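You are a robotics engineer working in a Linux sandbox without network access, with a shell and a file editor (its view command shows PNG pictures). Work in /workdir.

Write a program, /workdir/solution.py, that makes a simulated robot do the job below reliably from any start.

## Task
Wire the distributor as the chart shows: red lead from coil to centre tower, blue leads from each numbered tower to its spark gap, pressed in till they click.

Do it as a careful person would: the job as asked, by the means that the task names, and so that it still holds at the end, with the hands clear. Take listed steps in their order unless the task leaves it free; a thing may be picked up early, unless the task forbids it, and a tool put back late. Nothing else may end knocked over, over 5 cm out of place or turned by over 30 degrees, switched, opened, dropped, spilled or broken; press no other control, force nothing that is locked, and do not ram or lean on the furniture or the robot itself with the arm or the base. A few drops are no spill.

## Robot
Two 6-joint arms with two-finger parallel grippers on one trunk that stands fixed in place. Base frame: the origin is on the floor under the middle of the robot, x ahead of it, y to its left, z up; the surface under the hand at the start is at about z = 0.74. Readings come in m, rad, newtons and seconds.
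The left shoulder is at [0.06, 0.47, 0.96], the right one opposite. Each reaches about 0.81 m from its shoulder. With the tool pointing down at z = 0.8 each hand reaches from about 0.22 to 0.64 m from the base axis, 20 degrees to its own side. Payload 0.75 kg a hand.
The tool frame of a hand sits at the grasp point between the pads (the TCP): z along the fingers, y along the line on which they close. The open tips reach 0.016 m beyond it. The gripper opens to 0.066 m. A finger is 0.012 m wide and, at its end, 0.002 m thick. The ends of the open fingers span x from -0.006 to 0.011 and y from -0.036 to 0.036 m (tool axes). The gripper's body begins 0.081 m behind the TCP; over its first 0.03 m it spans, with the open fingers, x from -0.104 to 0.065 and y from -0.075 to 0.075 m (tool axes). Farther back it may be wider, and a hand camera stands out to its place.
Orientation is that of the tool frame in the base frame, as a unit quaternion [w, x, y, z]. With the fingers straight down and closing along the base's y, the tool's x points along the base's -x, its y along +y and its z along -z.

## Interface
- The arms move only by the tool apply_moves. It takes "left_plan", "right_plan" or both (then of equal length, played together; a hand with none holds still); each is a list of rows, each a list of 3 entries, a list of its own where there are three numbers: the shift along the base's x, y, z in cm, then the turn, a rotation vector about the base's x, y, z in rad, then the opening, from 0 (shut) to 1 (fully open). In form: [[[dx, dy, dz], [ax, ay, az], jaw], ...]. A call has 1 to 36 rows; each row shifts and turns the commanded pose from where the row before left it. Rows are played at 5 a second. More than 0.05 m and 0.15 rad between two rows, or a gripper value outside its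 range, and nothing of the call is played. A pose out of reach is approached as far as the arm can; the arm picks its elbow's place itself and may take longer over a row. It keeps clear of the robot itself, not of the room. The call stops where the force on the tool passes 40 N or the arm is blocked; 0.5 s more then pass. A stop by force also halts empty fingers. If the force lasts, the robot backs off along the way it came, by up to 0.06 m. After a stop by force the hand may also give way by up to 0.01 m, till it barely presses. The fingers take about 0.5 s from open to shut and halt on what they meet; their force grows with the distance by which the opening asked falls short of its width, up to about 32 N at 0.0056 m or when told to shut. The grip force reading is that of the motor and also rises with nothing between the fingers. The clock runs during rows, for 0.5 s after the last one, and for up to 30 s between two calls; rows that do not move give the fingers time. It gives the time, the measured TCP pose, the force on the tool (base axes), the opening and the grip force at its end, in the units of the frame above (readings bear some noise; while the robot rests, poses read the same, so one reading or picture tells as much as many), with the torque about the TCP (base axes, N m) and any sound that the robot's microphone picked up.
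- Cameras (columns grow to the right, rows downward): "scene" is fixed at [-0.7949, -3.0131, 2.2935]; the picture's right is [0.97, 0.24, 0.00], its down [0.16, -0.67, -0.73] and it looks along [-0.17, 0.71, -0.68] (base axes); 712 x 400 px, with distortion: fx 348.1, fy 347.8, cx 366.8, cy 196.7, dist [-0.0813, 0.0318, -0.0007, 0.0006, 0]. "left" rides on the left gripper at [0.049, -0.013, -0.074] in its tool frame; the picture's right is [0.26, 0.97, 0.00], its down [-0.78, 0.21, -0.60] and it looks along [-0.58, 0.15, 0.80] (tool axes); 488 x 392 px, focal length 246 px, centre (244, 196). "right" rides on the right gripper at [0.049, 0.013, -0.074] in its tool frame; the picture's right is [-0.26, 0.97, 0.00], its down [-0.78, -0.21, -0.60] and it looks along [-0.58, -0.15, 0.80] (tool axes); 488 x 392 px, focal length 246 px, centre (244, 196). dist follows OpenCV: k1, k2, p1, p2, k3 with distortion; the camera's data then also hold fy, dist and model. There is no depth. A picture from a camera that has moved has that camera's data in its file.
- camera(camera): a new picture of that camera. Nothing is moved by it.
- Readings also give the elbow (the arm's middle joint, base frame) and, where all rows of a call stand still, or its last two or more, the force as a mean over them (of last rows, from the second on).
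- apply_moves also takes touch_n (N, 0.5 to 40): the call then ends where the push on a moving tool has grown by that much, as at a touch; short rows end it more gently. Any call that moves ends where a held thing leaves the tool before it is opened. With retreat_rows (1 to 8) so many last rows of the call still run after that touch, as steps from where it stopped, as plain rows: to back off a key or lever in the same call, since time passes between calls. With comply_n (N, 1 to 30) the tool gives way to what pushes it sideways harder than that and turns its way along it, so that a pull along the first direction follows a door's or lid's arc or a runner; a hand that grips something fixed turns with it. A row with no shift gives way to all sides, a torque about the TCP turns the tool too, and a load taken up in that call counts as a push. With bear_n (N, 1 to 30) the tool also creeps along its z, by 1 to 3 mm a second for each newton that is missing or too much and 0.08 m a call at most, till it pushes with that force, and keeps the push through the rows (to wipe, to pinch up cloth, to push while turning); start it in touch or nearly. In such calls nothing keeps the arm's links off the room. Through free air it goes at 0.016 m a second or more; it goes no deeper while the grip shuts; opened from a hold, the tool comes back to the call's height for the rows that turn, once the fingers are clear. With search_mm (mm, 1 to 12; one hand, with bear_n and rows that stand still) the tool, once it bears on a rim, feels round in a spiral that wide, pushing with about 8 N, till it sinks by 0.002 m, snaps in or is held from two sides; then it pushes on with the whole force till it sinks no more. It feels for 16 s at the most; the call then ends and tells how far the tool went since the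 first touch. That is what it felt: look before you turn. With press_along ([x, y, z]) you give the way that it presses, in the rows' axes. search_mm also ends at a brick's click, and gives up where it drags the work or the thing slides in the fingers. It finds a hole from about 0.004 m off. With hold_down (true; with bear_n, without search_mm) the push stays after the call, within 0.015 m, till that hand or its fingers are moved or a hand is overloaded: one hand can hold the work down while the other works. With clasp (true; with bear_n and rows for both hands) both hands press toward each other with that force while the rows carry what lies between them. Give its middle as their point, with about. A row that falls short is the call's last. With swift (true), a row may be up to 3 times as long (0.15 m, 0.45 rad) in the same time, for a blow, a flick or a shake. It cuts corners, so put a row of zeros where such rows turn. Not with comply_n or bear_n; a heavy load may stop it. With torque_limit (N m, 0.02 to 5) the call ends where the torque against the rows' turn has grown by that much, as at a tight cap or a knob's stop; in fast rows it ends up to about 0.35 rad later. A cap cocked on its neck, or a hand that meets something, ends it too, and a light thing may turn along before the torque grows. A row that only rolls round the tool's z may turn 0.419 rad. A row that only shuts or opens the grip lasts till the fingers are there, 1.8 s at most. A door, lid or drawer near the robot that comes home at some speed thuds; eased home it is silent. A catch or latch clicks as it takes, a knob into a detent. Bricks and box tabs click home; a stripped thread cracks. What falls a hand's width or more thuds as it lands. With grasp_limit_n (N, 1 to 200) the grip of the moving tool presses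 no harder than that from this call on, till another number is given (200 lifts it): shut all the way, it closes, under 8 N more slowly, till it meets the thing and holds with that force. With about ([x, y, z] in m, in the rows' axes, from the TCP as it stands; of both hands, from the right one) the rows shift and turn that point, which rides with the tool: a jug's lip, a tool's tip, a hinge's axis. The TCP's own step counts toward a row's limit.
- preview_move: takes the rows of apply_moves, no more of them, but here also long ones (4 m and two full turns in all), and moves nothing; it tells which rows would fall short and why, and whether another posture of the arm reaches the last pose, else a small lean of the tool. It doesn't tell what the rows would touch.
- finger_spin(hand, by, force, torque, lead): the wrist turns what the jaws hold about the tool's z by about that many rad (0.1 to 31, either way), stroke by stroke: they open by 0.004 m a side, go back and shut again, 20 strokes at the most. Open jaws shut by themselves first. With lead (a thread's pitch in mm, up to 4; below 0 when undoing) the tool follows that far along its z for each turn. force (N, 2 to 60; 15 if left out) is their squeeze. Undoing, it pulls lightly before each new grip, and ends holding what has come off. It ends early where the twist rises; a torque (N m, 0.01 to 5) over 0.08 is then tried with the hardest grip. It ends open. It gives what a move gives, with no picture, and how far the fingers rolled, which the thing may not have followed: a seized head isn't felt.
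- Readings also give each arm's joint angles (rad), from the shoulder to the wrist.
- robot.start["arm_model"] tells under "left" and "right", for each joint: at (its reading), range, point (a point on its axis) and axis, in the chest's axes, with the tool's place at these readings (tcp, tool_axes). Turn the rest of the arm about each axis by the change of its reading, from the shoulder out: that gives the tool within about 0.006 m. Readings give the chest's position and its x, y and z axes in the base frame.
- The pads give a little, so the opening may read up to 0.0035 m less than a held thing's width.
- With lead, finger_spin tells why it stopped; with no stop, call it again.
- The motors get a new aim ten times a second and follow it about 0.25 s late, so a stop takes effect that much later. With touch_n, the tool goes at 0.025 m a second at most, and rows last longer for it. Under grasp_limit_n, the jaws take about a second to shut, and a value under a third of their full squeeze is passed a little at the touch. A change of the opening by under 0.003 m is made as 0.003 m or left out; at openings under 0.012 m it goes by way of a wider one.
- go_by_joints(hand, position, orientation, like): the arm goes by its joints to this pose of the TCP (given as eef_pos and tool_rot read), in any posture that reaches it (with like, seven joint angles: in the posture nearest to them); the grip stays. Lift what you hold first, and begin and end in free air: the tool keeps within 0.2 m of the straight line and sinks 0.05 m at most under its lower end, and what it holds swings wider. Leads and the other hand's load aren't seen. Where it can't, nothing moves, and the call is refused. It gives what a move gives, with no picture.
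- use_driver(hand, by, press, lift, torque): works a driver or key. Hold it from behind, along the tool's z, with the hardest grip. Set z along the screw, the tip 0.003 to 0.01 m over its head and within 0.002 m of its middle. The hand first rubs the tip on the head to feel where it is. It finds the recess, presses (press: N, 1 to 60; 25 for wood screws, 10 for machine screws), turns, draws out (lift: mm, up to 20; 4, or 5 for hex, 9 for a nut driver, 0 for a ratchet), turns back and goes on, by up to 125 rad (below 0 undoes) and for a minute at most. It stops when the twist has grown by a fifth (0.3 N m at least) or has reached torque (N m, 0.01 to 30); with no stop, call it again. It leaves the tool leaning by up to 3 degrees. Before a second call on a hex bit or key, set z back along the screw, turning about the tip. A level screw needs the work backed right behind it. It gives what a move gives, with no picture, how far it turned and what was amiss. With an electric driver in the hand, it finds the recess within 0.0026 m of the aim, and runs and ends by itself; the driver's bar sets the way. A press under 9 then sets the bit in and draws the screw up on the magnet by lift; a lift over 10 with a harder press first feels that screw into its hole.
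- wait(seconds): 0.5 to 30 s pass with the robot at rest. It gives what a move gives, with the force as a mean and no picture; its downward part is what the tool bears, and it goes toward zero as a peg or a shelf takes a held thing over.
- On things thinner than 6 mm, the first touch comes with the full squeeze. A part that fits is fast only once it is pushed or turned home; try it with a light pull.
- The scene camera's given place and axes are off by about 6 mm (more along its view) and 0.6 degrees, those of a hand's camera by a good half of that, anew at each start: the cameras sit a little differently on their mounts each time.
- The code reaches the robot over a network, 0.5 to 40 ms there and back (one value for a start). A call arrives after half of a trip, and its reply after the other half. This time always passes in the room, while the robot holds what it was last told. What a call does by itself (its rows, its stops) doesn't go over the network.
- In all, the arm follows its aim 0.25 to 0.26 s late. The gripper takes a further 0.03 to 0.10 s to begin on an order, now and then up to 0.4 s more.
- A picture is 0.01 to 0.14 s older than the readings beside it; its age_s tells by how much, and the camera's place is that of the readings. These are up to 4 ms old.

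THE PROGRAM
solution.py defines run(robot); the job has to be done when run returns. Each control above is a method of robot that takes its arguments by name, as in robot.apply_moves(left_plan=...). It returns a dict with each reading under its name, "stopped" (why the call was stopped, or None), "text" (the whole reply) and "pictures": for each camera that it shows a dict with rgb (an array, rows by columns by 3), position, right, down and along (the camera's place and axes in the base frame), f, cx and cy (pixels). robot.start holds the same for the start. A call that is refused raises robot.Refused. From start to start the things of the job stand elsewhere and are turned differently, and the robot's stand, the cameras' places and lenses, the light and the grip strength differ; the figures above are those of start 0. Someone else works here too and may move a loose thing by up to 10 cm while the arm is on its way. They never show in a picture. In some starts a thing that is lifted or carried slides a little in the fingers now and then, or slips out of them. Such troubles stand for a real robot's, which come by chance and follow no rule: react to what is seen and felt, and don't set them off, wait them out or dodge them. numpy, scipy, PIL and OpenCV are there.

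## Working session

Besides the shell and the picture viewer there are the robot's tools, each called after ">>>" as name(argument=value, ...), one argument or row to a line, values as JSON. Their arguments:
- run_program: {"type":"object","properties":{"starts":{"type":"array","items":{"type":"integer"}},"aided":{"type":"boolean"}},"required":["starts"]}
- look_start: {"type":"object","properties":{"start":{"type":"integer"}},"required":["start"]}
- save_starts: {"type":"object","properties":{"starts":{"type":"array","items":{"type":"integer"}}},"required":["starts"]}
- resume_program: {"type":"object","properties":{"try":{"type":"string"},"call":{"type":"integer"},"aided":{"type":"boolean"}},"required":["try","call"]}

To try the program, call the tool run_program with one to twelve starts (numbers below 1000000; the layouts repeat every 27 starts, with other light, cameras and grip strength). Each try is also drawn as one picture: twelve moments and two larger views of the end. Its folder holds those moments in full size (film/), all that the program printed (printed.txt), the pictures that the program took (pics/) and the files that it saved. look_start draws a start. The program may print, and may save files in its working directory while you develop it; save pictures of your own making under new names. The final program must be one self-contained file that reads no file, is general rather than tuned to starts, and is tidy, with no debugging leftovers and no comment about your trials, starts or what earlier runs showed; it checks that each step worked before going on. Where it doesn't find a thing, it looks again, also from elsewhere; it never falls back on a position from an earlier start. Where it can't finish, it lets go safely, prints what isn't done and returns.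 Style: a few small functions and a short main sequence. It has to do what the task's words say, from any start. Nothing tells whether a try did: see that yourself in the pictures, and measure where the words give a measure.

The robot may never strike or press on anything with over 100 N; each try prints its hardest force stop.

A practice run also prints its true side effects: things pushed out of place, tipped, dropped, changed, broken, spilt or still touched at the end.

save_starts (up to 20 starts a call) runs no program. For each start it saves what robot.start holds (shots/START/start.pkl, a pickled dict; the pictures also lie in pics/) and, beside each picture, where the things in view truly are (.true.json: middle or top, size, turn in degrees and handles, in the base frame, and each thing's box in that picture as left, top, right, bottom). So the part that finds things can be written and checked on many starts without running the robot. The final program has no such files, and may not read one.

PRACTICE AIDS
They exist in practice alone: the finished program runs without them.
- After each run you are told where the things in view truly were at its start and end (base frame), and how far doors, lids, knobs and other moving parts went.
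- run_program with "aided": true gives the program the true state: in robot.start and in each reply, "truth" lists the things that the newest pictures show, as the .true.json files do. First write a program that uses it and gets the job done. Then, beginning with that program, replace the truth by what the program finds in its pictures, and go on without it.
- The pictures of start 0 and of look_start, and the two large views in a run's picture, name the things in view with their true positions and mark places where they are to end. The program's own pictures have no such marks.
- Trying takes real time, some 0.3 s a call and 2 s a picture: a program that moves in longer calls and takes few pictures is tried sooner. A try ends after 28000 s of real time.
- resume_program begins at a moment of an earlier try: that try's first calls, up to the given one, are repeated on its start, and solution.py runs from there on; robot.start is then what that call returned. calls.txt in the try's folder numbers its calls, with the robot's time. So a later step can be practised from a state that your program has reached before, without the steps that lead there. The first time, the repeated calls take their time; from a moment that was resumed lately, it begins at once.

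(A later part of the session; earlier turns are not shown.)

```bash
cd /workdir && sed -n 1400,1760p solution.py
```

```text
    bench.use(arm)
    boot = locate(bench, views(), centre, radius, colour, bench.seated() + bench.lying)
    if boot and radius > 0.15:
        return find_loose(bench, arm, boot.at(0.027), 0.07, colour, heading) or boot
    return boot


def usual_grip(tilt=TILT):
    """A boot as it is meant to sit in the fingers, in the tool's frame."""
    upright = Boot(np.zeros(3), EZ)
    return in_tool(upright, *grip_pose(upright, EX, tilt, 0.01))


def usual_free_boot(held, colour, side):
    """Where the free boot of a lead without kinks hangs, in the tool's frame; side is 1 for left of the hand."""
    aside, drop = (0.045, 0.03) if colour == "red" else (0.058, 0.08)
    return Boot(held.tip + aside * side * EY - drop * held.axis, held.axis + 0.2 * side * EY, colour)


def showing_pose(bench, arm, tip, degrees):
    return bench.easiest(arm, [(5 * abs(veer), upright_pose(arm.held, tip, bench.heading(arm, degrees) + veer))
                               for veer in np.arange(-2, 3) * 0.1])[1]


def shown_boot(bench, arm, tip, headings, drop):
    """Turns the upright lead before the other hand's camera; gives a boot that hangs from it, in the tool's frame."""
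    point, axes = upright_pose(arm.held, tip, bench.heading(arm, 55))

    def views():
        for pose in (showing_pose(bench, arm, tip, degrees) for degrees in headings):
            if arm.solve(*pose) is not None:
                bench.travel(arm, *pose)
                view, (now, turned) = bench.other(arm).look(), arm.pose()
                view.eye, view.axes = point + axes @ ((view.eye - now) @ turned), axes @ turned.T @ view.axes
                yield view

    boot = locate(bench, views(), tip - drop * EZ, 0.16 + 0.6 * drop, arm.held.colour, [carried(arm.held, point, axes)])
    return boot and in_tool(boot, point, axes)


def free_boot(bench, arm):
    """How the held lead's other boot hangs, or None. A kinked lead flops over, and is held higher to be seen."""
    measure_held(arm, arm.look())
    watcher = bench.watcher = bench.other(arm)
    tip = min((np.array([x, bench.board.origin[1] + 0.24 * arm.side, 0.94]) for x in (0.32, 0.28, 0.36, 0.4, 0.24)),
              key=lambda tip: round(sum(bench.strain(arm, *showing_pose(bench, arm, tip, degrees), arm.width) for degrees in (55, 95))))
    bench.travel(arm, *showing_pose(bench, arm, tip, 55))
    any(bench.aim_at(watcher, tip - 0.02 * EZ, bench.heading(watcher, 75), 42 * DEG, distance) for distance in (0.28, 0.36))
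    boot = shown_boot(bench, arm, tip, (55, 95, 20), 0) or shown_boot(bench, arm, tip + 0.14 * EZ, (20, 55, 95, 120, 75), 0.17)
    bench.dismiss_watcher()
    return boot


Grip = namedtuple("Grip", "cost arm toward tilt opening")


def approach_cost(bench, arm, boot, point, axes, opening):
    """How awkward a pose is on the way to a loose boot; a hand that touches the cable pushes the boot away."""
    centres, radii = arm.balls(point, axes, opening)
    gap = (cdist(boot.tip + boot.tail[1:], centres) - radii).min(initial=1)
    return bench.strain(arm, point, axes, opening, 0.009) + 5 * ramp(gap, 0.012, -0.008)


def loose_grip(bench, boot, onward, step=6):
    """The best way to take a loose boot; onward gives for each arm and slant what follows: its cost and heading."""
    best = Grip(200, bench.left, EX, TILT, 0.028)
    for (arm, tilt), (later, heading) in sorted(onward.items(), key=lambda item: item[1]):
        for toward in fan(unit(np.cross(boot.axis, [0.6, 0.8, 0.001])), boot.axis, step * DEG, 180 // step):
            point, axes = grip_pose(boot, toward, tilt)
            for opening, extra in ((0.028, 0), (0.022, 1.5)):
                cost = later + extra + np.linalg.norm(toward - level(heading)) + 3 * bench.failures(arm.name, toward, 0.3)
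                cost += 200 * (axes[2, 2] > 0.1)
                for back, share, most in ((0, 1, 100), (0.028, 0.5, 20), (0.06, 0.3, 20)):
                    if cost < best.cost:
                        cost += share * min(most, approach_cost(bench, arm, boot, point - back * axes[:, 2], axes,
                                                                opening + 0.2 * max(back - 0.028, 0)))
                if cost < best.cost:
                    best = Grip(cost, arm, toward, tilt, opening)
    return best


def take_loose(bench, boot, grip):
    """Closes in on a loose boot by sight, and once more if it gives way, and takes it."""
    cost, arm, toward, tilt, opening = grip
    bench.use(arm)
    bench.choice, error = (arm.name, toward), np.zeros(3)
    for distance, spread, arm.opening in ((0.085, 0.02, 0.055), (0.055, 0.016, 0.04), (0.028, 0.012, opening), (0.008, 0.008, opening)):
        point, axes = grip_pose(boot, toward, tilt)
        point, axes = bench.nearly(arm, point - distance * axes[:, 2], axes)
        if distance > 0.03 and arm.solve(point + error, axes) is None:
            continue
        bench.need_room(arm, point, axes, arm.opening)
        bench.travel(arm, point + error, axes, 1.2, 0.12 * distance)
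        view, before = bench.close_look(arm), boot
        error = arm.pose()[0] - arm.seen_pose(view)[0]
        with suppress(Trouble):
            boot = refind(view, boot, spread, lambda b: np.r_[(b.axis - before.axis) / 0.1, (b.tip - before.tip) / (0.7 * spread)],
                          0.38, bench.seated())
        if distance < 0.03 and np.linalg.norm(boot.axis - before.axis) < 0.08:
            break
    point, axes = grip_pose(boot, toward, tilt)
    bench.need_room(arm, point, axes, 0.02)
    arm.go(*bench.nearly(arm, point + error, axes, 0.02), 0.5, 0.0025)
    shut_on(arm, boot, (point, axes))


# ---------------------------------------------------------------- plugging a boot in

Entry = namedtuple("Entry", "cost socket heading way rise", defaults=[0])    # rise keeps a low-hanging free boot off the table


def way_back(point, entry, distance):
    """A point on the way out from a socket: first off the boot, then along the entry's way."""
    return point - 0.02 * level(entry.heading) - distance * level(entry.way) + (0.007 + 0.2 * distance) * EZ


def entries(bench, arm, held, name, headings=None):
    """For each heading of the hand at a socket, how awkward it is and the best way to come and go."""
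    widest, veers = (30, [0]) if name == "tower 1" else (115, [0, 0.5, -0.5, 1, -1])    # the red lead is in the way at tower 1
    feet = [bench.board.socket(other) for other in bench.plugged if other.startswith("gap") or other in bench.lead.sockets]
    for heading in bench.heading(arm, np.arange(-10, widest + 1, 5)) if headings is None else headings:
        point, axes = upright_pose(held, bench.board.socket(name) - PIN * EZ, heading)
        cost = max(bench.strain(arm, point + z * EZ, axes, 0.022) for z in (0, 0.03)) + 3 * bench.failures(name, heading, 0.2)
        cost += 4 * ramp(arm.stretch(point, axes), 0.57, 0.6)
        cost += 8 * (name == "tower 2" and arm is bench.right)    # its fingers wedge against the centre boot
        cost += 6 * max([((point - foot) @ level(heading) > 0.06) * ramp(abs((point - foot) @ axes[:, 1]), 0.077, 0.057)
                         for foot in feet], default=0)    # the gripper's rail must not get caught behind a lead
        ways = [Entry(cost, name, heading, heading + veer) for veer in veers]
        yield ways[0] if cost > 20 else min(entry._replace(cost=cost + 0.3 * abs(entry.way - heading) + sum(
            min(bench.strain(arm, way_back(point, entry, distance), axes, 0.024), 12) / 4 for distance in (0.02, 0.045, 0.07, 0.1)))
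            for entry in ways)


def onward_costs(bench, arms, name):
    """For each arm and slant of the grip, how awkward a socket is to reach and from which heading."""
    costs = {}
    for arm in arms:
        for tilt in TILTS:
            entry = min(entries(bench, arm, usual_grip(tilt), name))
            costs[arm, tilt] = entry.cost + 0.7 * ((TILT - tilt) / (8 * DEG)) ** 2 + (arm is not bench.busy), entry.heading
    return costs


def screening(view, boot):
    """How much of a boot's lower half a blue cable hides."""
    spots = grid(boot.at(0.016), (boot.axis * 0.002, 4), (unit(np.cross(boot.axis, boot.tip - view.eye)) * 0.002, 3))
    return sample(colour_maps(view), view.project(spots)[None])[0, :, 3].mean()


def watch_socket(bench, arm, name):
    """Sets the other hand's camera to look at a socket across this hand's line of sight, where there is room for that."""
    watcher, top, choices = bench.other(arm), bench.board.socket(name), []
    (centres, radii), watcher.opening = arm.balls(*arm.pose(), arm.width), FULL_OPENING
    for heading in bench.heading(watcher, np.arange(-10, 121, 6)):
        for pitch, distance in ((56, 0.22), (46, 0.22), (36, 0.22), (56, 0.28), (46, 0.28), (36, 0.28)):
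            pose = watcher.watch_pose(top, heading, pitch * DEG, distance)
            sight = top + 0.004 * EZ - np.outer(np.arange(0.02, 0.2, 0.006), tool_axes(heading, (pitch + 17) * DEG)[:, 2])
            clear = min(bench.clearances(sight).min(), (cdist(sight, centres) - radii).min())
            to_cables = cdist(bench.board.local(sight), obstacles(bench.plugged)[1]).min(initial=1)
            apart = (cdist(watcher.balls(*pose, FULL_OPENING)[0], centres) - radii).min()
            choices.append((8 * (level(heading) @ level(bearing(arm.pose()[1][:, 2]))) ** 2 + 6 * ramp(clear, 0.008, 0)
                            + 3 * ramp(to_cables, 0.022, 0.01) + 10 * ramp(apart, 0.08, 0.04) + 15 * (distance - 0.22), pose, heading))
    for _ in range(3):
        cost, pose, heading = bench.easiest(watcher, choices, 0.02)
        if cost + bench.strain(watcher, *pose, FULL_OPENING, 0.02) > 8:
            return
        bench.watcher, choices = watcher, [choice for choice in choices if abs(choice[2] - heading) > 3 * DEG]
        with suppress(Trouble):
            bench.travel(watcher, *pose, 2)
        if screening(bench.close_look(watcher), Boot(top, EZ)) < 0.12:
            return


def seen_across(boot, view, side):
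    """Corrects a held boot's range, and its slant toward its own hand's camera, by a view from the side."""
    sight, grip = level(bearing(boot.tip - view.eye)), boot.at(GRIP_AT)
    guesses = [Boot(boot.tip + a * sight, grip - boot.tip + (b - a) * sight, boot.colour)
               for a in np.arange(-12, 13, 3) * MM for b in (-1.5 * MM, 1.5 * MM)]
    return max((guess.fitted([view, side], lambda fit: np.r_[(fit.at(GRIP_AT) - grip) / 0.003, (fit.axis - boot.axis) / 0.15], (3, 2, 2))
                for guess in guesses), key=lambda fit: fit.agree)


def pin_offset(bench, arm, name, pin_free=False):
    """From the socket's mouth to the pin's tip, and the turn that would set the boot upright."""
    view = bench.close_look(arm)
    boot = measure_held(arm, view, pin_free and not bench.watcher)
    if bench.watcher and (side := bench.close_look(bench.watcher)).agree > 60 and screening(side, boot) < 0.3:
        boot = seen_across(boot, view, side)
        arm.held = in_tool(boot, *arm.seen_pose(view))
    if view.agree < 10:
        raise Trouble(f"the {name} can't be made out")
    offset = boot.tip - bench.board.socket(name)
    if offset[2] < -6 * MM and sample(colour_maps(view), view.project(boot.at(0.002))[None, None])[0, 0, 1] > 0.8:
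        offset[:2] = 0.012 * unit(view.eye - boot.tip)[:2]    # brass that shows below the mouth is before the post
    return offset, np.cross(boot.axis, EZ)


def hover(bench, arm, name):
    """Brings the pin just above the socket's mouth, with the boot upright; gives its height."""
    for attempt in range(9):
        offset, spin = pin_offset(bench, arm, name, True)
        swing = arm.jacobian(arm.held.tip)[:, 1]
        miss, upright = offset - 0.004 * swing / swing[2], np.linalg.norm(spin) < (1.5 + 0.5 * attempt) * DEG
        if attempt == 8 or upright and np.hypot(*miss[:2]) < (1 + 0.1 * attempt) * MM and abs(miss[2]) < 2.5 * MM:
            return offset[2]
        if offset[2] < 1 * MM:
            if attempt == 0 or np.linalg.norm(arm.force) > 15:
                arm.relax()
            arm.shift((0.006 - offset[2]) * EZ, arm.held.tip)
        elif upright:
            arm.shift(-miss * (1 if attempt < 3 else 0.7), arm.held.tip)
        else:
            arm.lean(spin, arm.held.tip)


def enter(bench, arm, name):
    """Sets the pin lightly on the socket and nudges it, by sight, till it has dropped into the hole."""
    for _ in range(4):
        arm.lower(hover(bench, arm, name) + 0.007, arm.held.tip)
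        for nudges in range(6):
            offset, spin = pin_offset(bench, arm, name)
            aside = np.hypot(*offset[:2])
            if offset[2] < -1.4 * MM and aside < min(-offset[2] - 0.3 * MM, 3.5 * MM):
                return offset, spin
            if aside > 5 * MM or offset[2] < -5 * MM or nudges == 5:
                break
            arm.shift(np.r_[-1.3 * offset[:2], -0.0015 - max(offset[2], 0)], arm.held.tip)
    raise Trouble(f"the pin did not find the {name}")


def press(arm, most):
    """Pushes straight down, ever harder and giving way to the sides, till just after the boot has snapped in."""
    start, snaps = arm.q, arm.snaps
    with suppress(Trouble):
        for _ in range(16):
            last = arm.snaps > snaps
            step = arm.jacobian(arm.held.tip).T @ np.r_[0.5 * arm.force[:2], np.clip(arm.force[2] - most, -4, 0)] / STIFFNESS
            step[3:] += 0.3 * (start - arm.q)[3:]
            arm.command([step / 2] * 2)
            if last or arm.pose(start)[0][2] - arm.pose()[0][2] > 0.018:
                break
    arm.relax()


def grip_higher(arm):
    """Moves the fingers back up a boot that stands in its socket, if they have slid down it."""
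    short = 0.006 - (TIPS - arm.held.at(PIN)) @ arm.held.axis
    if short > 0.002:
        arm.grip(0.021)
        before = arm.pose()[0]
        arm.shift(short * EZ)
        arm.held = Boot(arm.held.tip - (arm.pose()[0] - before)[2] * arm.held.axis, arm.held.axis, arm.held.colour)
        arm.grip(0)


def push_home(bench, arm, name):
    """Enters and presses till the boot has been heard to snap in and is seen to sit deep, or is seen to sit on its post."""
    watch_socket(bench, arm, name)
    snaps, (offset, spin) = arm.snaps, pin_offset(bench, arm, name, True)
    for most in (30, 34, 36, 37):
        if offset[2] > -6 * MM or np.hypot(*offset[:2]) > 9 * MM:
            offset, spin = enter(bench, arm, name)
        else:
            grip_higher(arm)
        if np.linalg.norm(spin) > 1.2 * DEG:
            arm.lean(spin, arm.held.tip)
        press(arm, most)
        offset, spin = pin_offset(bench, arm, name)
        if offset[2] < (-10 if arm.snaps > snaps else -13) * MM and np.hypot(*offset[:2]) < 9 * MM and (arm.snaps > snaps or most > 30):
            return
    raise Trouble(f"the boot did not snap into the {name}")


def withdraw(bench, arm, entry, distance):
    """Draws the hand back along an entry's way. Where a lead hooks an end of its rail, as lead 1 would on the way from
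    its tower, it turns out of the loop; where one is wound round it, it rolls to either side to let that slide off."""
    (point, axes), gone, roll, hooks = arm.pose(), 0, 0, 0
    while hooks < 6:
        start, hooked = point + 0.05 * (roll * axes[:, 1] + abs(roll) * EZ), True
        pose = bench.nearly(arm, way_back(start, entry, gone), axes @ turn(EZ * roll))
        if gone > (0.1 if roll else 0.04) and bench.strain(arm, *pose, arm.opening) > 20:
            return
        with suppress(Trouble):
            arm.go(*pose, 1, 1)
            hooked = np.linalg.norm(arm.force) > 11 and gone > 0
        side = int(entry.socket == "tower 1" and 0.02 < gone < 0.05 and not hooks)
        if hooked:
            side = np.sign(arm.torque[2]) * (abs(arm.torque[2]) > 0.032 * np.linalg.norm(arm.force))
        if side:
            spin, hook = turn(EZ * 0.28 * side), axes @ np.array([0, -0.07 * side, -0.089])
            point, axes = point + hook - spin @ hook + 0.01 * side * axes[:, 1], spin @ axes
        elif hooked:
            roll = -1.15 * roll or -0.6 * arm.side
        elif gone >= (0.15 if hooks else distance):
            return
        gone, hooks = max(gone - 0.035, 0.01) if hooked else gone + 0.016, hooks + hooked
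    raise Trouble("a lead has hooked the hand")


def face_lead(bench, arm, goal):
    """Where the lead is beside the hand and has to go over to its other side, first turns so that it passes before the fingers."""
    (point, axes), anchor = arm.pose(), bench.anchor()
    heading = bearing(axes[:, 2] - axes[:, 0])
    aside = wrap(bearing(anchor - point) - heading)
    if abs(aside) > 75 * DEG and aside * ((anchor - goal[0]) @ goal[1][:, 1]) < 0:
        heading += 0.6 * np.sign(aside)
        pose = bench.nearly(arm, *upright_pose(arm.held, anchor + 0.03 * EZ - 0.085 * level(heading), heading))
        if bench.strain(arm, *pose, arm.width) < 8:
            bench.travel(arm, *pose)


def bring(bench, arm, entry):
    """Carries the held boot to just above a socket; gives the entry as it was made."""
    name, top, height = entry.socket, bench.board.socket(entry.socket), 0.024 + entry.rise
    point, axes = upright_pose(arm.held, top + height * EZ, entry.heading)
    if bench.anchor() is not None:
        face_lead(bench, arm, (point, axes))
    bench.travel(arm, *bench.nearly(arm, way_back(point, entry, 0.11), axes))
    arm.feel_slack()
    measure_held(arm, bench.close_look(arm))
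    entry = min(entries(bench, arm, arm.held, name, entry.heading + np.arange(-3, 4) * 3 * DEG),
                key=lambda other: other.cost + 3 * abs(other.heading - entry.heading))
    if entry.cost > 30:
        raise Trouble(f"the hand can't get at the {name} with the boot as it is held")
    point, axes = upright_pose(arm.held, top + height * EZ, entry.heading)
    for distance in (0.055, 0):
        arm.go(*bench.nearly(arm, way_back(point, entry, distance), axes), 1, 0.012)
    arm.go(*upright_pose(arm.held, top + 0.009 * EZ, entry.heading), 0.6, 0.005)
    return entry


def plug(bench, arm, entry):
    """Plugs the held boot into a socket, lets go of it and draws back."""
    bench.choice = entry.socket, entry.heading
    if np.linalg.norm(arm.place(arm.held.at(0.008)) - bench.board.socket(entry.socket)) > 0.012:
        entry = bring(bench, arm, entry)
    bench.doubtful = arm, entry.socket
    push_home(bench, arm, entry.socket)
    bench.plugged, bench.doubtful = bench.plugged + (entry.socket,), None
    arm.release(0.024)
    bench.dismiss_watcher()
    withdraw(bench, arm, entry, 0.15 if bench.anchor() is None else 0.05)

# ---------------------------------------------------------------- one lead

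TRIES = 12    # mishaps after which a lead is given up


def usual_costs(bench, arm):
    """How awkward a lead without kinks is to plug in, for each side on which its free boot may hang; 0 is for unknown."""
    costs = {side: plan(bench, arm, usual_grip(), usual_free_boot(usual_grip(), bench.lead.colour, side))[0] for side in (1, -1)}
    return {**costs, 0: max(costs.values())}


def choose_boot(bench, arm, boots):
    """The lying boot that suits the lead best, how its lead lies and the slant of the grip. A steep grip only serves to move a lead."""
    lies, costs = how_they_lie(boots), usual_costs(bench, arm)
    tilts = {0: 9, -20 * DEG: 10, **{tilt: cost for (_, tilt), (cost, _) in onward_costs(bench, [arm], bench.lead.sockets[0]).items()}}
    choices = []
    for boot in boots:
        _, side, bend, untidy, crossed = lies[boot]
```

```bash
cd /workdir && sed -n 1760,2062p solution.py; cat dev/tail.py
```

```text
        _, side, bend, untidy, crossed = lies[boot]
        cost = (min(costs[side] - min(costs.values()), 4) + 8 * ramp(-side * bend, 3 * DEG, 9 * DEG) + 0.5 * untidy + 6 * boot.clutter
                + 7 * (crossed and bench.lead is LEADS[2])
                + 4 * (1 - boot.agree) + 8 * boot.tip[0] + 10 * abs(boot.tip[1] - bench.board.origin[1]) - 20 * draped(bench, boot, lies[boot])
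                + 4 * bench.failures("boot", boot.tip, 0.025) ** 2 + sum(5 * (np.linalg.norm(boot.tip - tip) < near) for tip in bench.awkward for near in (0.025, 0.09))
                + 30 * (arm is bench.left and boot.colour == "blue" and boot.tip[1] < bench.board.origin[1]))
        choices += [(cost + extra, table_grip(boot, tilt), boot, lies[boot], tilt) for tilt, extra in tilts.items()]
    return bench.easiest(arm, choices, 0.004, 0, 0.028)[2:]


def clear_board(bench, arm, colour):
    """Moves a lead that has fallen on the board to the table."""
    heading, middle = bench.heading(arm, 50), bench.board.world(np.array([-0.03, 0.05 * arm.side, 0.05]))
    boot = find_loose(bench, arm, middle, 0.22, colour, heading)
    if boot:
        take_loose(bench, boot, loose_grip(bench, boot, {(arm, tilt): (0, heading) for tilt in TILTS}))
        arm.go(*bench.nearly(arm, np.r_[arm.pose()[0][:2], 1.02], arm.pose()[1]), 1, 0.03)
        put_down(bench, arm)


def fetch(bench, arm, lead):
    """Takes a lead by one of its boots; what lies in the way is moved first."""
    bench.use(arm)
    due = sum(name not in bench.plugged for other in LEADS if other[:2] == lead[:2] for name in other.sockets)
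    tidied, bench.slung = bool(bench.failed), 0
    for x in (0.22, 0.22, 0.36, 0.22, 0.22):
        bench.lying = boots_on_table(bench, arm, x)
        boots = [boot for boot in bench.lying if boot.colour == lead.colour]
        on_top = [other for other in bench.lying for boot in boots if boot.tangled and not tidied
                  and other.colour == "blue" and np.linalg.norm(other.at(0.14) - boot.at(0.027)) < 0.13]
        if len(boots) < due - 1 and bench.dropped:
            bench.dropped = False
            clear_board(bench, arm, lead.colour)
        elif boots:
            boot, lie, tilt = choose_boot(bench, arm, list(set(on_top)) or boots)
            bench.choice, bench.side, others = ("boot", boot.tip), lie.side, bench.lying
            if pinned(bench, arm, boot):
                unpin(bench, arm, max(boot, lie.fellow or boot, key=lambda one: one.tip[1] * arm.side))
                continue
            bench.grabs += 1
            if bench.grabs % 3 == 0 and not draped(bench, boot, lie):
                shift_lead(bench, arm, boot)
                continue
            bench.lying = [other for other in others if other not in (boot, lie.fellow)]
            pick_up(bench, arm, boot, tilt, others)
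            bench.grabs = 0
            lift_lead(bench, arm, boot, lie)
            if tilt > 0 and not on_top:
                return
            put_down(bench, arm)
            tidied = True
    bench.dropped = True
    raise Trouble(f"no {lead.colour} lead can be taken")


def settled(bench, boot, entry):
    """Where a hanging boot ends when the other is carried into its socket: its pin slides little on what it meets squarely."""
    def blocked(tips, depth=0.0):
        return np.all([(bench.clearances(tips + step) <= 0) | (tips[:, 2] + step[2] < TABLE)
                       for step in depth * np.array([EX, -EX, EY, -EY, EZ])], axis=0)

    height = 0.034 + entry.rise
    tips = np.array([*[boot.tip + lift * EZ for lift in np.arange(0, height + 0.004, 0.004)],
                     *[way_back(boot.tip + height * EZ, entry, distance) for distance in np.arange(0, 0.11, 0.005)],
                     *[way_back(boot.tip + lift * EZ, entry, 0.11) for lift in np.arange(height, 0.32, 0.004)]])
    tips = tips[np.flatnonzero(blocked(tips, 0.008)).max(initial=0):]
    tip = tips[blocked(tips).argmin()]
    for axis in bench.board.axes.T[:2]:
        slide = np.linspace(tip, tip + 0.5 * axis * ((boot.tip - tip) @ axis), 10)
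        tip = tip if blocked(slide).any() else slide[-1]
    spin = turn(np.cross(boot.axis, (boot.tip - tip) * [1, 1, 0]) / 0.22)
    return Boot(tip, spin @ boot.axis, boot.colour, boot.tail @ spin.T)


def hanging_cost(bench, boot, entry, other):
    """How badly a free boot would hang: against the board, among the cables, behind the hand, so that the lead must twist,
    or so that a kinked red lead would flop over the towers."""
    top, rest = bench.board.socket(entry.socket), settled(bench, boot, entry)
    leg, lift = np.array([rest.at(s) for s in (0.02, 0.04, 0.07, 0.11, 0.15)]), rest.tip[2] - boot.tip[2]
    pinch = max(ramp(np.hypot(*(boot.at(0.04) - bench.board.socket(name))[:2]), 0.04, 0.02) for name in (entry.socket, *bench.plugged))
    twist = wrap(bearing(boot.at(0.054) - top) - bearing(bench.board.socket(other) - top))
    lies_down = ramp(lift, 0.04, 0.07)
    flops = (boot.colour == "red" and top[2] - boot.tip[2] > 0.08) * ramp(abs(bearing(boot.at(0.027) - top)), 30 * DEG, 60 * DEG)
    cramped = ramp(bench.room(leg[:3] + 0.04 * lies_down * EZ, 0.004), 0.012 + 0.04 * lies_down, -0.008)
    return (2 * min(lift / 0.04, 1.5) ** 2 + 6 * cramped + 10 * pinch + 6 * ramp(rest.at(0.03)[0], 0.3, 0.25)
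            + (1.2 if entry.socket == "gap 1" else 0.6) * twist ** 2 + 8 * ramp((top - boot.at(0.027)) @ level(entry.heading), 0.045, 0.07)
            + 10 * flops + 3 * sum(bench.snag(leg - distance * level(entry.way), 0.008) for distance in (0, 0.03, 0.06)))


def plan(bench, arm, held, free):
    """The first socket and heading after which the free boot is best taken and plugged in, and where it will hang."""
    before, plans, most = bench.plugged, [], np.clip((held.tip - free.tip) @ held.axis - 0.083, 0, 0.1)
    for first, second in (bench.lead.sockets, bench.lead.sockets[::-1]):
        choices = []
        for entry, rise in product(entries(bench, arm, held, first), (most, 0) if most > 0.03 else (most,)):
            entry = entry._replace(rise=rise)
            boot = carried(free, *upright_pose(held, bench.board.socket(first) - PIN * EZ, entry.heading))
            cost = entry.cost + hanging_cost(bench, boot, entry, second) + 12 * first.startswith("tower") + 3 * first.startswith("centre")
            choices.append((cost + 4 * (rise < most), entry, settled(bench, boot, entry)))
        bench.plugged = before + (first,)
        onward = onward_costs(bench, bench.arms, second)
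        for cost, entry, boot in sorted(choices)[:12]:
            if not plans or cost < min(plans)[0]:
                plans.append((cost + loose_grip(bench, boot, onward, 10).cost, entry, boot))
        bench.plugged = before
    return min(plans)


def first_end(bench, arm):
    """Plugs in the held boot; a lead that hangs awkwardly is laid down again, to be taken otherwise or for a later gap."""
    free = free_boot(bench, arm) or usual_free_boot(arm.held, bench.lead.colour, bench.side or arm.side)
    ahead, aside, rise = upright_pose(arm.held, np.zeros(3), 0)[1] @ (free.at(0.027) - arm.held.at(0.027))
    bench.side, bench.slung = np.sign(free.at(0.15)[1]), np.sign(aside) * (ahead < -0.055)
    cost, entry, bench.expected = plan(bench, arm, arm.held, free)
    kinked = bench.lead.colour == "blue" and rise > -0.06 or bench.lead is LEADS[2] and aside > 0 and rise < -0.118
    picky = bench.lead is not LEADS[-1] and bench.rejections <= (bench.lead in LEADS[2:]) + kinked
    if (cost > 22 and bench.rejections < 4
            or picky and (kinked or cost > 9 and cost > min(usual_costs(bench, arm).values()) + 6)):
        bench.rejections += 1
        put_down(bench, arm)
        bench.awkward.append(bench.choice[1])
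        raise Trouble("the lead hangs awkwardly from this boot")
    if entry.socket == "gap 2" and entry.rise < 0.02:    # the free pin is to catch on the gap block's edge, before the posts
        entry = entry._replace(rise=-0.005 * ramp(entry.heading, 28 * DEG, 40 * DEG))
    bench.patience = max(cost, 6) + 8
    plug(bench, arm, entry)


def blackness(view, boot):
    return sample(colour_maps(view), view.project(boot.at(np.arange(0.03, 0.043, 0.002)[:, None]))[None])[0, :, 0].mean()


def filled(bench, arm, name):
    """Looks from three sides whether a boot stands in a socket."""
    boot, signs = Boot(bench.board.socket(name) - 0.011 * EZ, EZ), []
    bench.use(arm)
    for degrees in (15, 50, 85):
        if bench.aim_at(arm, boot.at(0.03), bench.heading(arm, degrees), 38 * DEG, 0.21):
            view, agree = bench.close_look(arm), 0
            with suppress(Trouble):
                agree = refind(view, boot, 0.006, lambda fit: np.r_[(fit.tip - boot.tip) / [0.002, 0.002, 0.006], (fit.axis - EZ) / 0.1], 0.3).agree
            signs.append(blackness(view, boot) * ramp(agree, 0.15, 0.55))
    return sum(signs) > 0.4 * len(signs)


def resume(bench, arm, name):
    """Looks whether a mishap has left the boot standing in its socket, and if so presses it home."""
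    if filled(bench, arm, name):
        boot = Boot(bench.board.socket(name) - 0.011 * EZ, EZ, bench.lead.colour)
        grip = loose_grip(bench, boot, onward_costs(bench, bench.arms, name))
        take_loose(bench, boot, grip)
        plug(bench, grip.arm, *entries(bench, grip.arm, grip.arm.held, name, [bearing(grip.toward)]))
    bench.doubtful = None


def find_free_end(bench, lead, onward):
    """Looks for the free boot of a lead that is half in: where it should hang, and then as far as its cable reaches."""
    if bench.expected:
        grip, middle = loose_grip(bench, bench.expected, onward), bench.expected.at(0.027)
        heading = bearing(grip.toward + 0.3 * level(onward[grip.arm, TILT][1]))
        yield find_loose(bench, grip.arm, middle, 0.11, lead.colour, heading)
    own = getattr(bench, lead.hand)
    for arm, ahead, aside in ((own, -0.03, 0.08), (own, -0.1, -0.03), (bench.other(own), -0.03, 0.06), (own, 0.16, 0.06), (own, 0.03, 0.24)):
        middle = np.r_[bench.anchor()[:2] + [ahead, aside * arm.side], TABLE + 0.05]
        yield find_loose(bench, arm, middle, 0.22, lead.colour, bench.heading(arm, 50))


def better_place(bench, boot, onward):
    """The way round the lead's first socket to where its free boot would be easier to take, as places of the pin."""
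    anchor, choices = bench.anchor(), []
    for swing in np.array([-120, -90, -60, -30, 30, 60, 90, 120]) * DEG:
        arc = np.array([anchor + 0.085 * level(bearing(boot.tip - anchor) + share * swing) for share in (1 / 3, 2 / 3, 1)])
        plumb = arc[-1] - np.outer(np.arange(0, anchor[2] - TABLE, 0.002), EZ)
        foot = plumb[bench.clearances(plumb) > 0].min(axis=0, initial=2)
        if foot[2] < TABLE + 0.03 and bench.clearances(arc + 0.004 * EZ).min() > 0:
            cost = loose_grip(bench, Boot(foot, EZ), onward, 10).cost + abs(swing) + 30 * bench.snag(arc + 0.06 * EZ, 0.01)
            choices.append((cost, [*arc + 0.004 * EZ, foot]))
    if not choices:
        raise Trouble("there is no better place for the free boot")
    return min(choices, key=lambda choice: choice[0])[1]


def draw_out(bench, boot, onward):
    """Lifts a free boot that can't be got at by its cable, and stands it in a better place."""
    tips, along = better_place(bench, boot, onward), unit(boot.tail[-1] - boot.tail[-5])
    piece = Boot(boot.tip + boot.tail[-3] - GRIP_AT * along, along)
    grip = loose_grip(bench, piece, {(arm, TILT): (-5 * arm.side * np.sign(tips[-1] - boot.tip)[1], bench.heading(arm, 60)) for arm in bench.arms})
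    arm, (point, axes) = grip.arm, grip_pose(piece, grip.toward, TILT, 0.004)
    bench.use(arm)
    bench.choice, arm.opening = (arm.name, grip.toward), 0.036
    take_cable(bench, arm, point, axes)
    for tip in (np.r_[boot.tip[:2], tips[0][2]], *tips):
        arm.go(*bench.nearly(arm, point + tip - boot.tip, axes), 0.6, 0.015)
    bench.expected = Boot(tips[-1], EZ, boot.colour)
    arm.release(0.036)
    arm.go(*bench.nearly(arm, arm.pose()[0] - 0.06 * axes[:, 2], axes), 1, 0.03)


def second_end(bench, name):
    """Takes the free boot and plugs it in; where it is too hard to get at, it is only moved."""
    onward = onward_costs(bench, bench.arms, name)
    boot = next(filter(None, find_free_end(bench, bench.lead, onward)), None)
    bench.sought = not boot
    if not boot:
        raise Trouble(f"the free boot for the {name} can't be found")
    grip, bench.expected = loose_grip(bench, boot, onward), boot
    if grip.cost > bench.patience and len(boot.tail) and boot.colour == "blue":
        bench.patience += 10
        return draw_out(bench, boot, onward)
    bench.patience -= 3
    take_loose(bench, boot, grip)
    plug(bench, grip.arm, min(entries(bench, grip.arm, grip.arm.held, name)))


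def put_back(bench, arm):
    """Takes a boot that is still held back to where it hung, or lays its lead on the table, unless it stands in its socket."""
    point, axes = arm.pose()
    stands = bench.doubtful and np.linalg.norm(arm.place(arm.held.at(PIN)) - bench.board.socket(bench.doubtful[1])) < 0.009
    if not arm.has_boot():
        bench.dropped = True
    elif not stands and np.linalg.norm(point - arm.pose(arm.trail[0])[0]) > 0.015:
        arm.go(*bench.nearly(arm, point + 0.035 * EZ, axes), 0.5, 1)
        put_down(bench, arm) if bench.anchor() is None else arm.retrace()


def get_clear(bench, arm, veer):
    """Draws the open hand back along its fingers till it can leave the board on the level, and then away."""
    def room_from(start):
        return min(0.004, *[bench.room(*arm.balls(way_back(start, entry, d), axes, arm.opening)) for d in np.arange(0, 0.09, 0.015)])

    point, axes = arm.pose()
    heading = bearing(axes[:, 2] - axes[:, 0])
    entry = Entry(0, None, heading, heading - veer * arm.side)
    if bench.room(*arm.balls(point, axes, arm.opening)) < 0.06:
        arm.go(*bench.nearly(arm, max((point - back * axes[:, 2] for back in (0.015, 0.04, 0.07, 0.1)), key=room_from), axes), 0.7, 1)
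    if any(np.linalg.norm(arm.pose()[0] - boot.tip) < 0.2 for boot in bench.seated()):
        withdraw(bench, arm, entry, 0.08)


def back_out(bench, arm):
    """After a mishap: puts back what is held, frees the hand and parks both arms."""
    bench.failed.append(bench.choice)
    bench.choice = None, None
    with suppress(Trouble):
        bench.dismiss_watcher()
    with suppress(Trouble):
        arm.relax()
        if arm.held is not None:
            put_back(bench, arm)
    for veer in (0, 0.8, -0.8):
        with suppress(Trouble):
            arm.release(max(arm.opening, 0.026))
            get_clear(bench, arm, veer)
            bench.park(arm)
            return bench.park(bench.other(arm))


def wire(bench, lead):
    """Plugs in both ends of a lead, starting again from what is found after each mishap."""
    bench.begin(lead)
    arm = getattr(bench, lead.hand)
    while empty := [name for name in lead.sockets if name not in bench.plugged]:
        if len(bench.failed) >= TRIES:
            raise Trouble(f"the lead from the {lead.sockets[0]} to the {lead.sockets[1]} won't go in")
        try:
            if bench.doubtful:
                resume(bench, *bench.doubtful)
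            elif len(empty) == 2:
                fetch(bench, arm, lead)
                first_end(bench, arm)
            else:
                second_end(bench, *empty)
            if bench.anchor() is None:
                bench.park(bench.busy)
        except Trouble as trouble:
            print(f"Trying again, as {trouble}.")
            back_out(bench, bench.busy)


def inspect(bench, arm):
    """Looks the board over, and strikes off the sockets whose boot has come out again."""
    bench.use(arm)
    views = [bench.close_look(arm) for degrees in (35, 75)
             if bench.aim_at(arm, bench.board.world(np.array([-0.01, 0, 0.16])), bench.heading(arm, degrees), 40 * DEG, 0.36)]
    bench.plugged = tuple(name for name, boot in zip(bench.plugged, bench.seated())
                          if any(blackness(view, boot) > 0.3 for view in views) or any(filled(bench, hand, name) for hand in bench.arms))
    bench.park(arm)


def run(robot):
    bench = Bench(robot)
    try:
        bench.survey()
        for _ in range(2):
            if len(bench.plugged) < len(SOCKETS):
                for lead in LEADS:
                    wire(bench, lead)
                for arm in bench.arms:
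                    inspect(bench, arm)
    except Trouble as trouble:
        print(f"Stopped: {trouble}")
    empty = [name for name in SOCKETS if name not in bench.plugged]
    print(f"Not wired: {', '.join(empty)}" if empty else "All five leads are in.")

# ---- development only
import pickle, sys, traceback
np.set_printoptions(precision=3, suppress=True, linewidth=220, floatmode='maxprec')
LOG = []; CALLS = [0]; TRUTH = [None]; VIEWS = []
def fmt(x):
    if isinstance(x, np.ndarray): return str(x.round(1 if np.abs(x).max(initial=0) > 1.5 else 3))
    if isinstance(x, (float, np.floating)): return f'{x:.2f}'
    if isinstance(x, (list, tuple)): return '(' + ' '.join(map(fmt, x)) + ')'
    return str(x)
OUT = open('notes.txt', 'w')
def note(*a):
    OUT.write(f'c{CALLS[0]} p{len(LOG) - 1} ' + ' '.join(map(fmt, a)) + '\n'); OUT.flush()
class Spy:
    def __init__(s, robot): s.robot = robot; s.start = robot.start; s.Refused = robot.Refused
    def __getattr__(s, k):
        def f(**kw):
            CALLS[0] += 1; r = getattr(s.robot, k)(**kw); TRUTH[0] = r.get('truth')
            extra = [l[:260] for l in r['text'].split('\n') if not l.startswith(('left_', 'right_', 'chest', 'time', 'head', 'stops so far')) and 'joints allow' not in l and l != 'heard: snap']
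            if k == 'camera': s.last = r['pictures'][kw['camera']]
            elif extra or r['stopped']: note('!!', 'snap' in r['text'], [e.replace('out of reach, approached as far as the arm can', 'oor').replace('(the readings are from after the stop)', '') for e in extra])
            return r
        return f
_look = Arm.look
def look(self):
    if len(LOG) > 480: raise RuntimeError('budget')
    v = _look(self); rgb = self.robot.last['rgb']
    LOG.append(dict(jpg=cv2.imencode('.jpg', rgb, [1, 97])[1], arm=self.name, tag=sys._getframe(1).f_code.co_name + '/' + sys._getframe(2).f_code.co_name, eye0=v.eye, axes0=v.axes, f=v.f,
                    reading=self.reading, errors=self.errors, mount=self.mount, truth=TRUTH[0], call=CALLS[0], width=self.width, fits=[], view=v.__dict__,
                    board=None if BENCH[0].board is None else (*BENCH[0].board.origin[:2], BENCH[0].board.yaw)))
    v.log = LOG[-1]
    for old in LOG[:-6]:
        if 'view' in old: d = old.pop('view'); old.update(eye=d['eye'], axes=d['axes'])
    return v
Arm.look = look
_fitted = Boot.fitted
def fitted(self, views, *a, **k):
    b = _fitted(self, views, *a, **k); views[0].log['fits'].append((b.tip, b.axis, b.agree)); return b
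Boot.fitted = fitted
BENCH = [None]
_init = Bench.__init__
def init(self, robot): BENCH[0] = self; _init(self, robot)
Bench.__init__ = init
STATES = {}
def mark(bench, lead):
    arm = getattr(bench, lead.hand); note('=====', LEADS.index(lead), len(bench.plugged), arm.reply['time'])
    keep = lambda o, skip: {k: v for k, v in o.__dict__.items() if k not in skip}; e = bench.expected
    STATES[CALLS[0]] = dict(chart=bench.chart, lead=LEADS.index(lead), board=(*bench.board.origin[:2], bench.board.yaw), plugged=bench.plugged, expected=e and (e.tip, e.axis, e.colour),
        lying=[(b.tip, b.axis, b.colour) for b in bench.lying], arms={n: pickle.loads(pickle.dumps(keep(getattr(bench, n), ('robot', 'reply', 'held')))) for n in ('left', 'right')})
    pickle.dump(STATES, open('states.pkl', 'wb'))
def oops(trouble):
    tb = traceback.extract_tb(sys.exc_info()[2]); note('OOPS', str(trouble)[:60], '/'.join(f.name for f in tb[1:])); A = BENCH[0].busy; note('  at', (BENCH[0].board.local(A.pose()[0]) / MM).round(), A.pose()[1][:, 2], A.q.round(2), A.force, A.torque)
    bench = BENCH[0]; arm = bench.busy; other = bench.left if arm is bench.right else bench.right
    if np.linalg.norm(other.pose()[0] - bench.park_pose(other)[0]) < .05 and np.linalg.norm(arm.pose()[0] - bench.board.origin) < .3:
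        with suppress(Trouble):
            bench.aim_at(other, bench.board.world(np.array([-.02, 0, .15])), bench.heading(other, 65), 45 * DEG, .45); observe(other); bench.travel(other, *bench.park_pose(other), 2)
def observe(arm): arm.look(); note('observed')
def resumed(robot):
    import base64
    st = pickle.loads(base64.b64decode(RESUME)); bench = Bench(robot); bench.board = Board(*st['board']); bench.plugged = st['plugged']; bench.lying = [Boot(*b) for b in st['lying']]
    bench.chart = st.get('chart', np.array([[.9, .2, .74], [.9, -.2, .74], [.9, -.2, 1], [.9, .2, 1]]))
    bench.expected = st['expected'] and Boot(*st['expected'])
    for n, d in st['arms'].items(): getattr(bench, n).__dict__.update(d)
    bench.busy = getattr(bench, LEADS[st['lead']].hand)
    for lead in LEADS[st['lead']:st['lead'] + COUNT]: wire(bench, lead)
    print(bench.plugged)
_run = resumed if 'RESUME' in globals() else run
def run(robot):
    try: _run(Spy(robot))
    except Exception: note('EXC', repr(sys.exc_info()[1])[:150], [f.name for f in traceback.extract_tb(sys.exc_info()[2])][2:], traceback.extract_tb(sys.exc_info()[2])[-1].lineno); print(repr(sys.exc_info()[1])[:150])
    for old in LOG:
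        if 'view' in old: d = old.pop('view'); old.update(eye=d['eye'], axes=d['axes'])
    pickle.dump(LOG, open('log.pkl', 'wb'))
```

```bash
cd /workdir && cat dev/ed.py && grep -n "margin" src/*.py && tail -c 200 src/e_arm.py | cat -A | tail -3 && head -3 src/f_bench.py | cat -A && awk 'length > 140' solution.py | wc -l && awk 'length > 130' solution.py | wc -l && awk 'length > 140 {print FILENAME": "FNR": "length}' solution.py
```

```text
def sub(f, a, b):
    f = '/workdir/' + f; s = open(f).read(); assert s.count(a) == 1, (f, a, s.count(a)); open(f, 'w').write(s.replace(a, b))
def between(f, a, b, new):
    f = '/workdir/' + f; s = open(f).read(); i = s.index(a); j = s.index(b, i) if b else len(s); open(f, 'w').write(s[:i] + new + s[j:])
A, B, C, D, E, F, G, H, I = ['src/' + n + '.py' for n in 'a_head b_view c_board d_boot e_arm f_bench g_grip h_plug i_main'.split()]
src/b_view.py:45:        """For eight directions, how much of an edge each pixel is; the maps have a margin."""
src/f_bench.py:160:        margin, path = max(ways, key=lambda way: way[0])
src/f_bench.py:161:        if len(ways) > 1: note('  way', len(ways), margin / MM)
        fingers = FINGER + [0, opening / 2, 0, 0]$
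        balls = np.vstack([fingers, fingers * [1, -1, 1, 1], PALM * [1, self.side, 1, 1]])$
        return point + balls[:, :3] @ axes.T, balls[:, 3]$
$
# ---------------------------------------------------------------- the bench$
$
8
35
solution.py: 1216: 152
solution.py: 1245: 143
solution.py: 1397: 146
solution.py: 1763: 143
solution.py: 1764: 168
solution.py: 1900: 148
solution.py: 1922: 141
solution.py: 1946: 147
```

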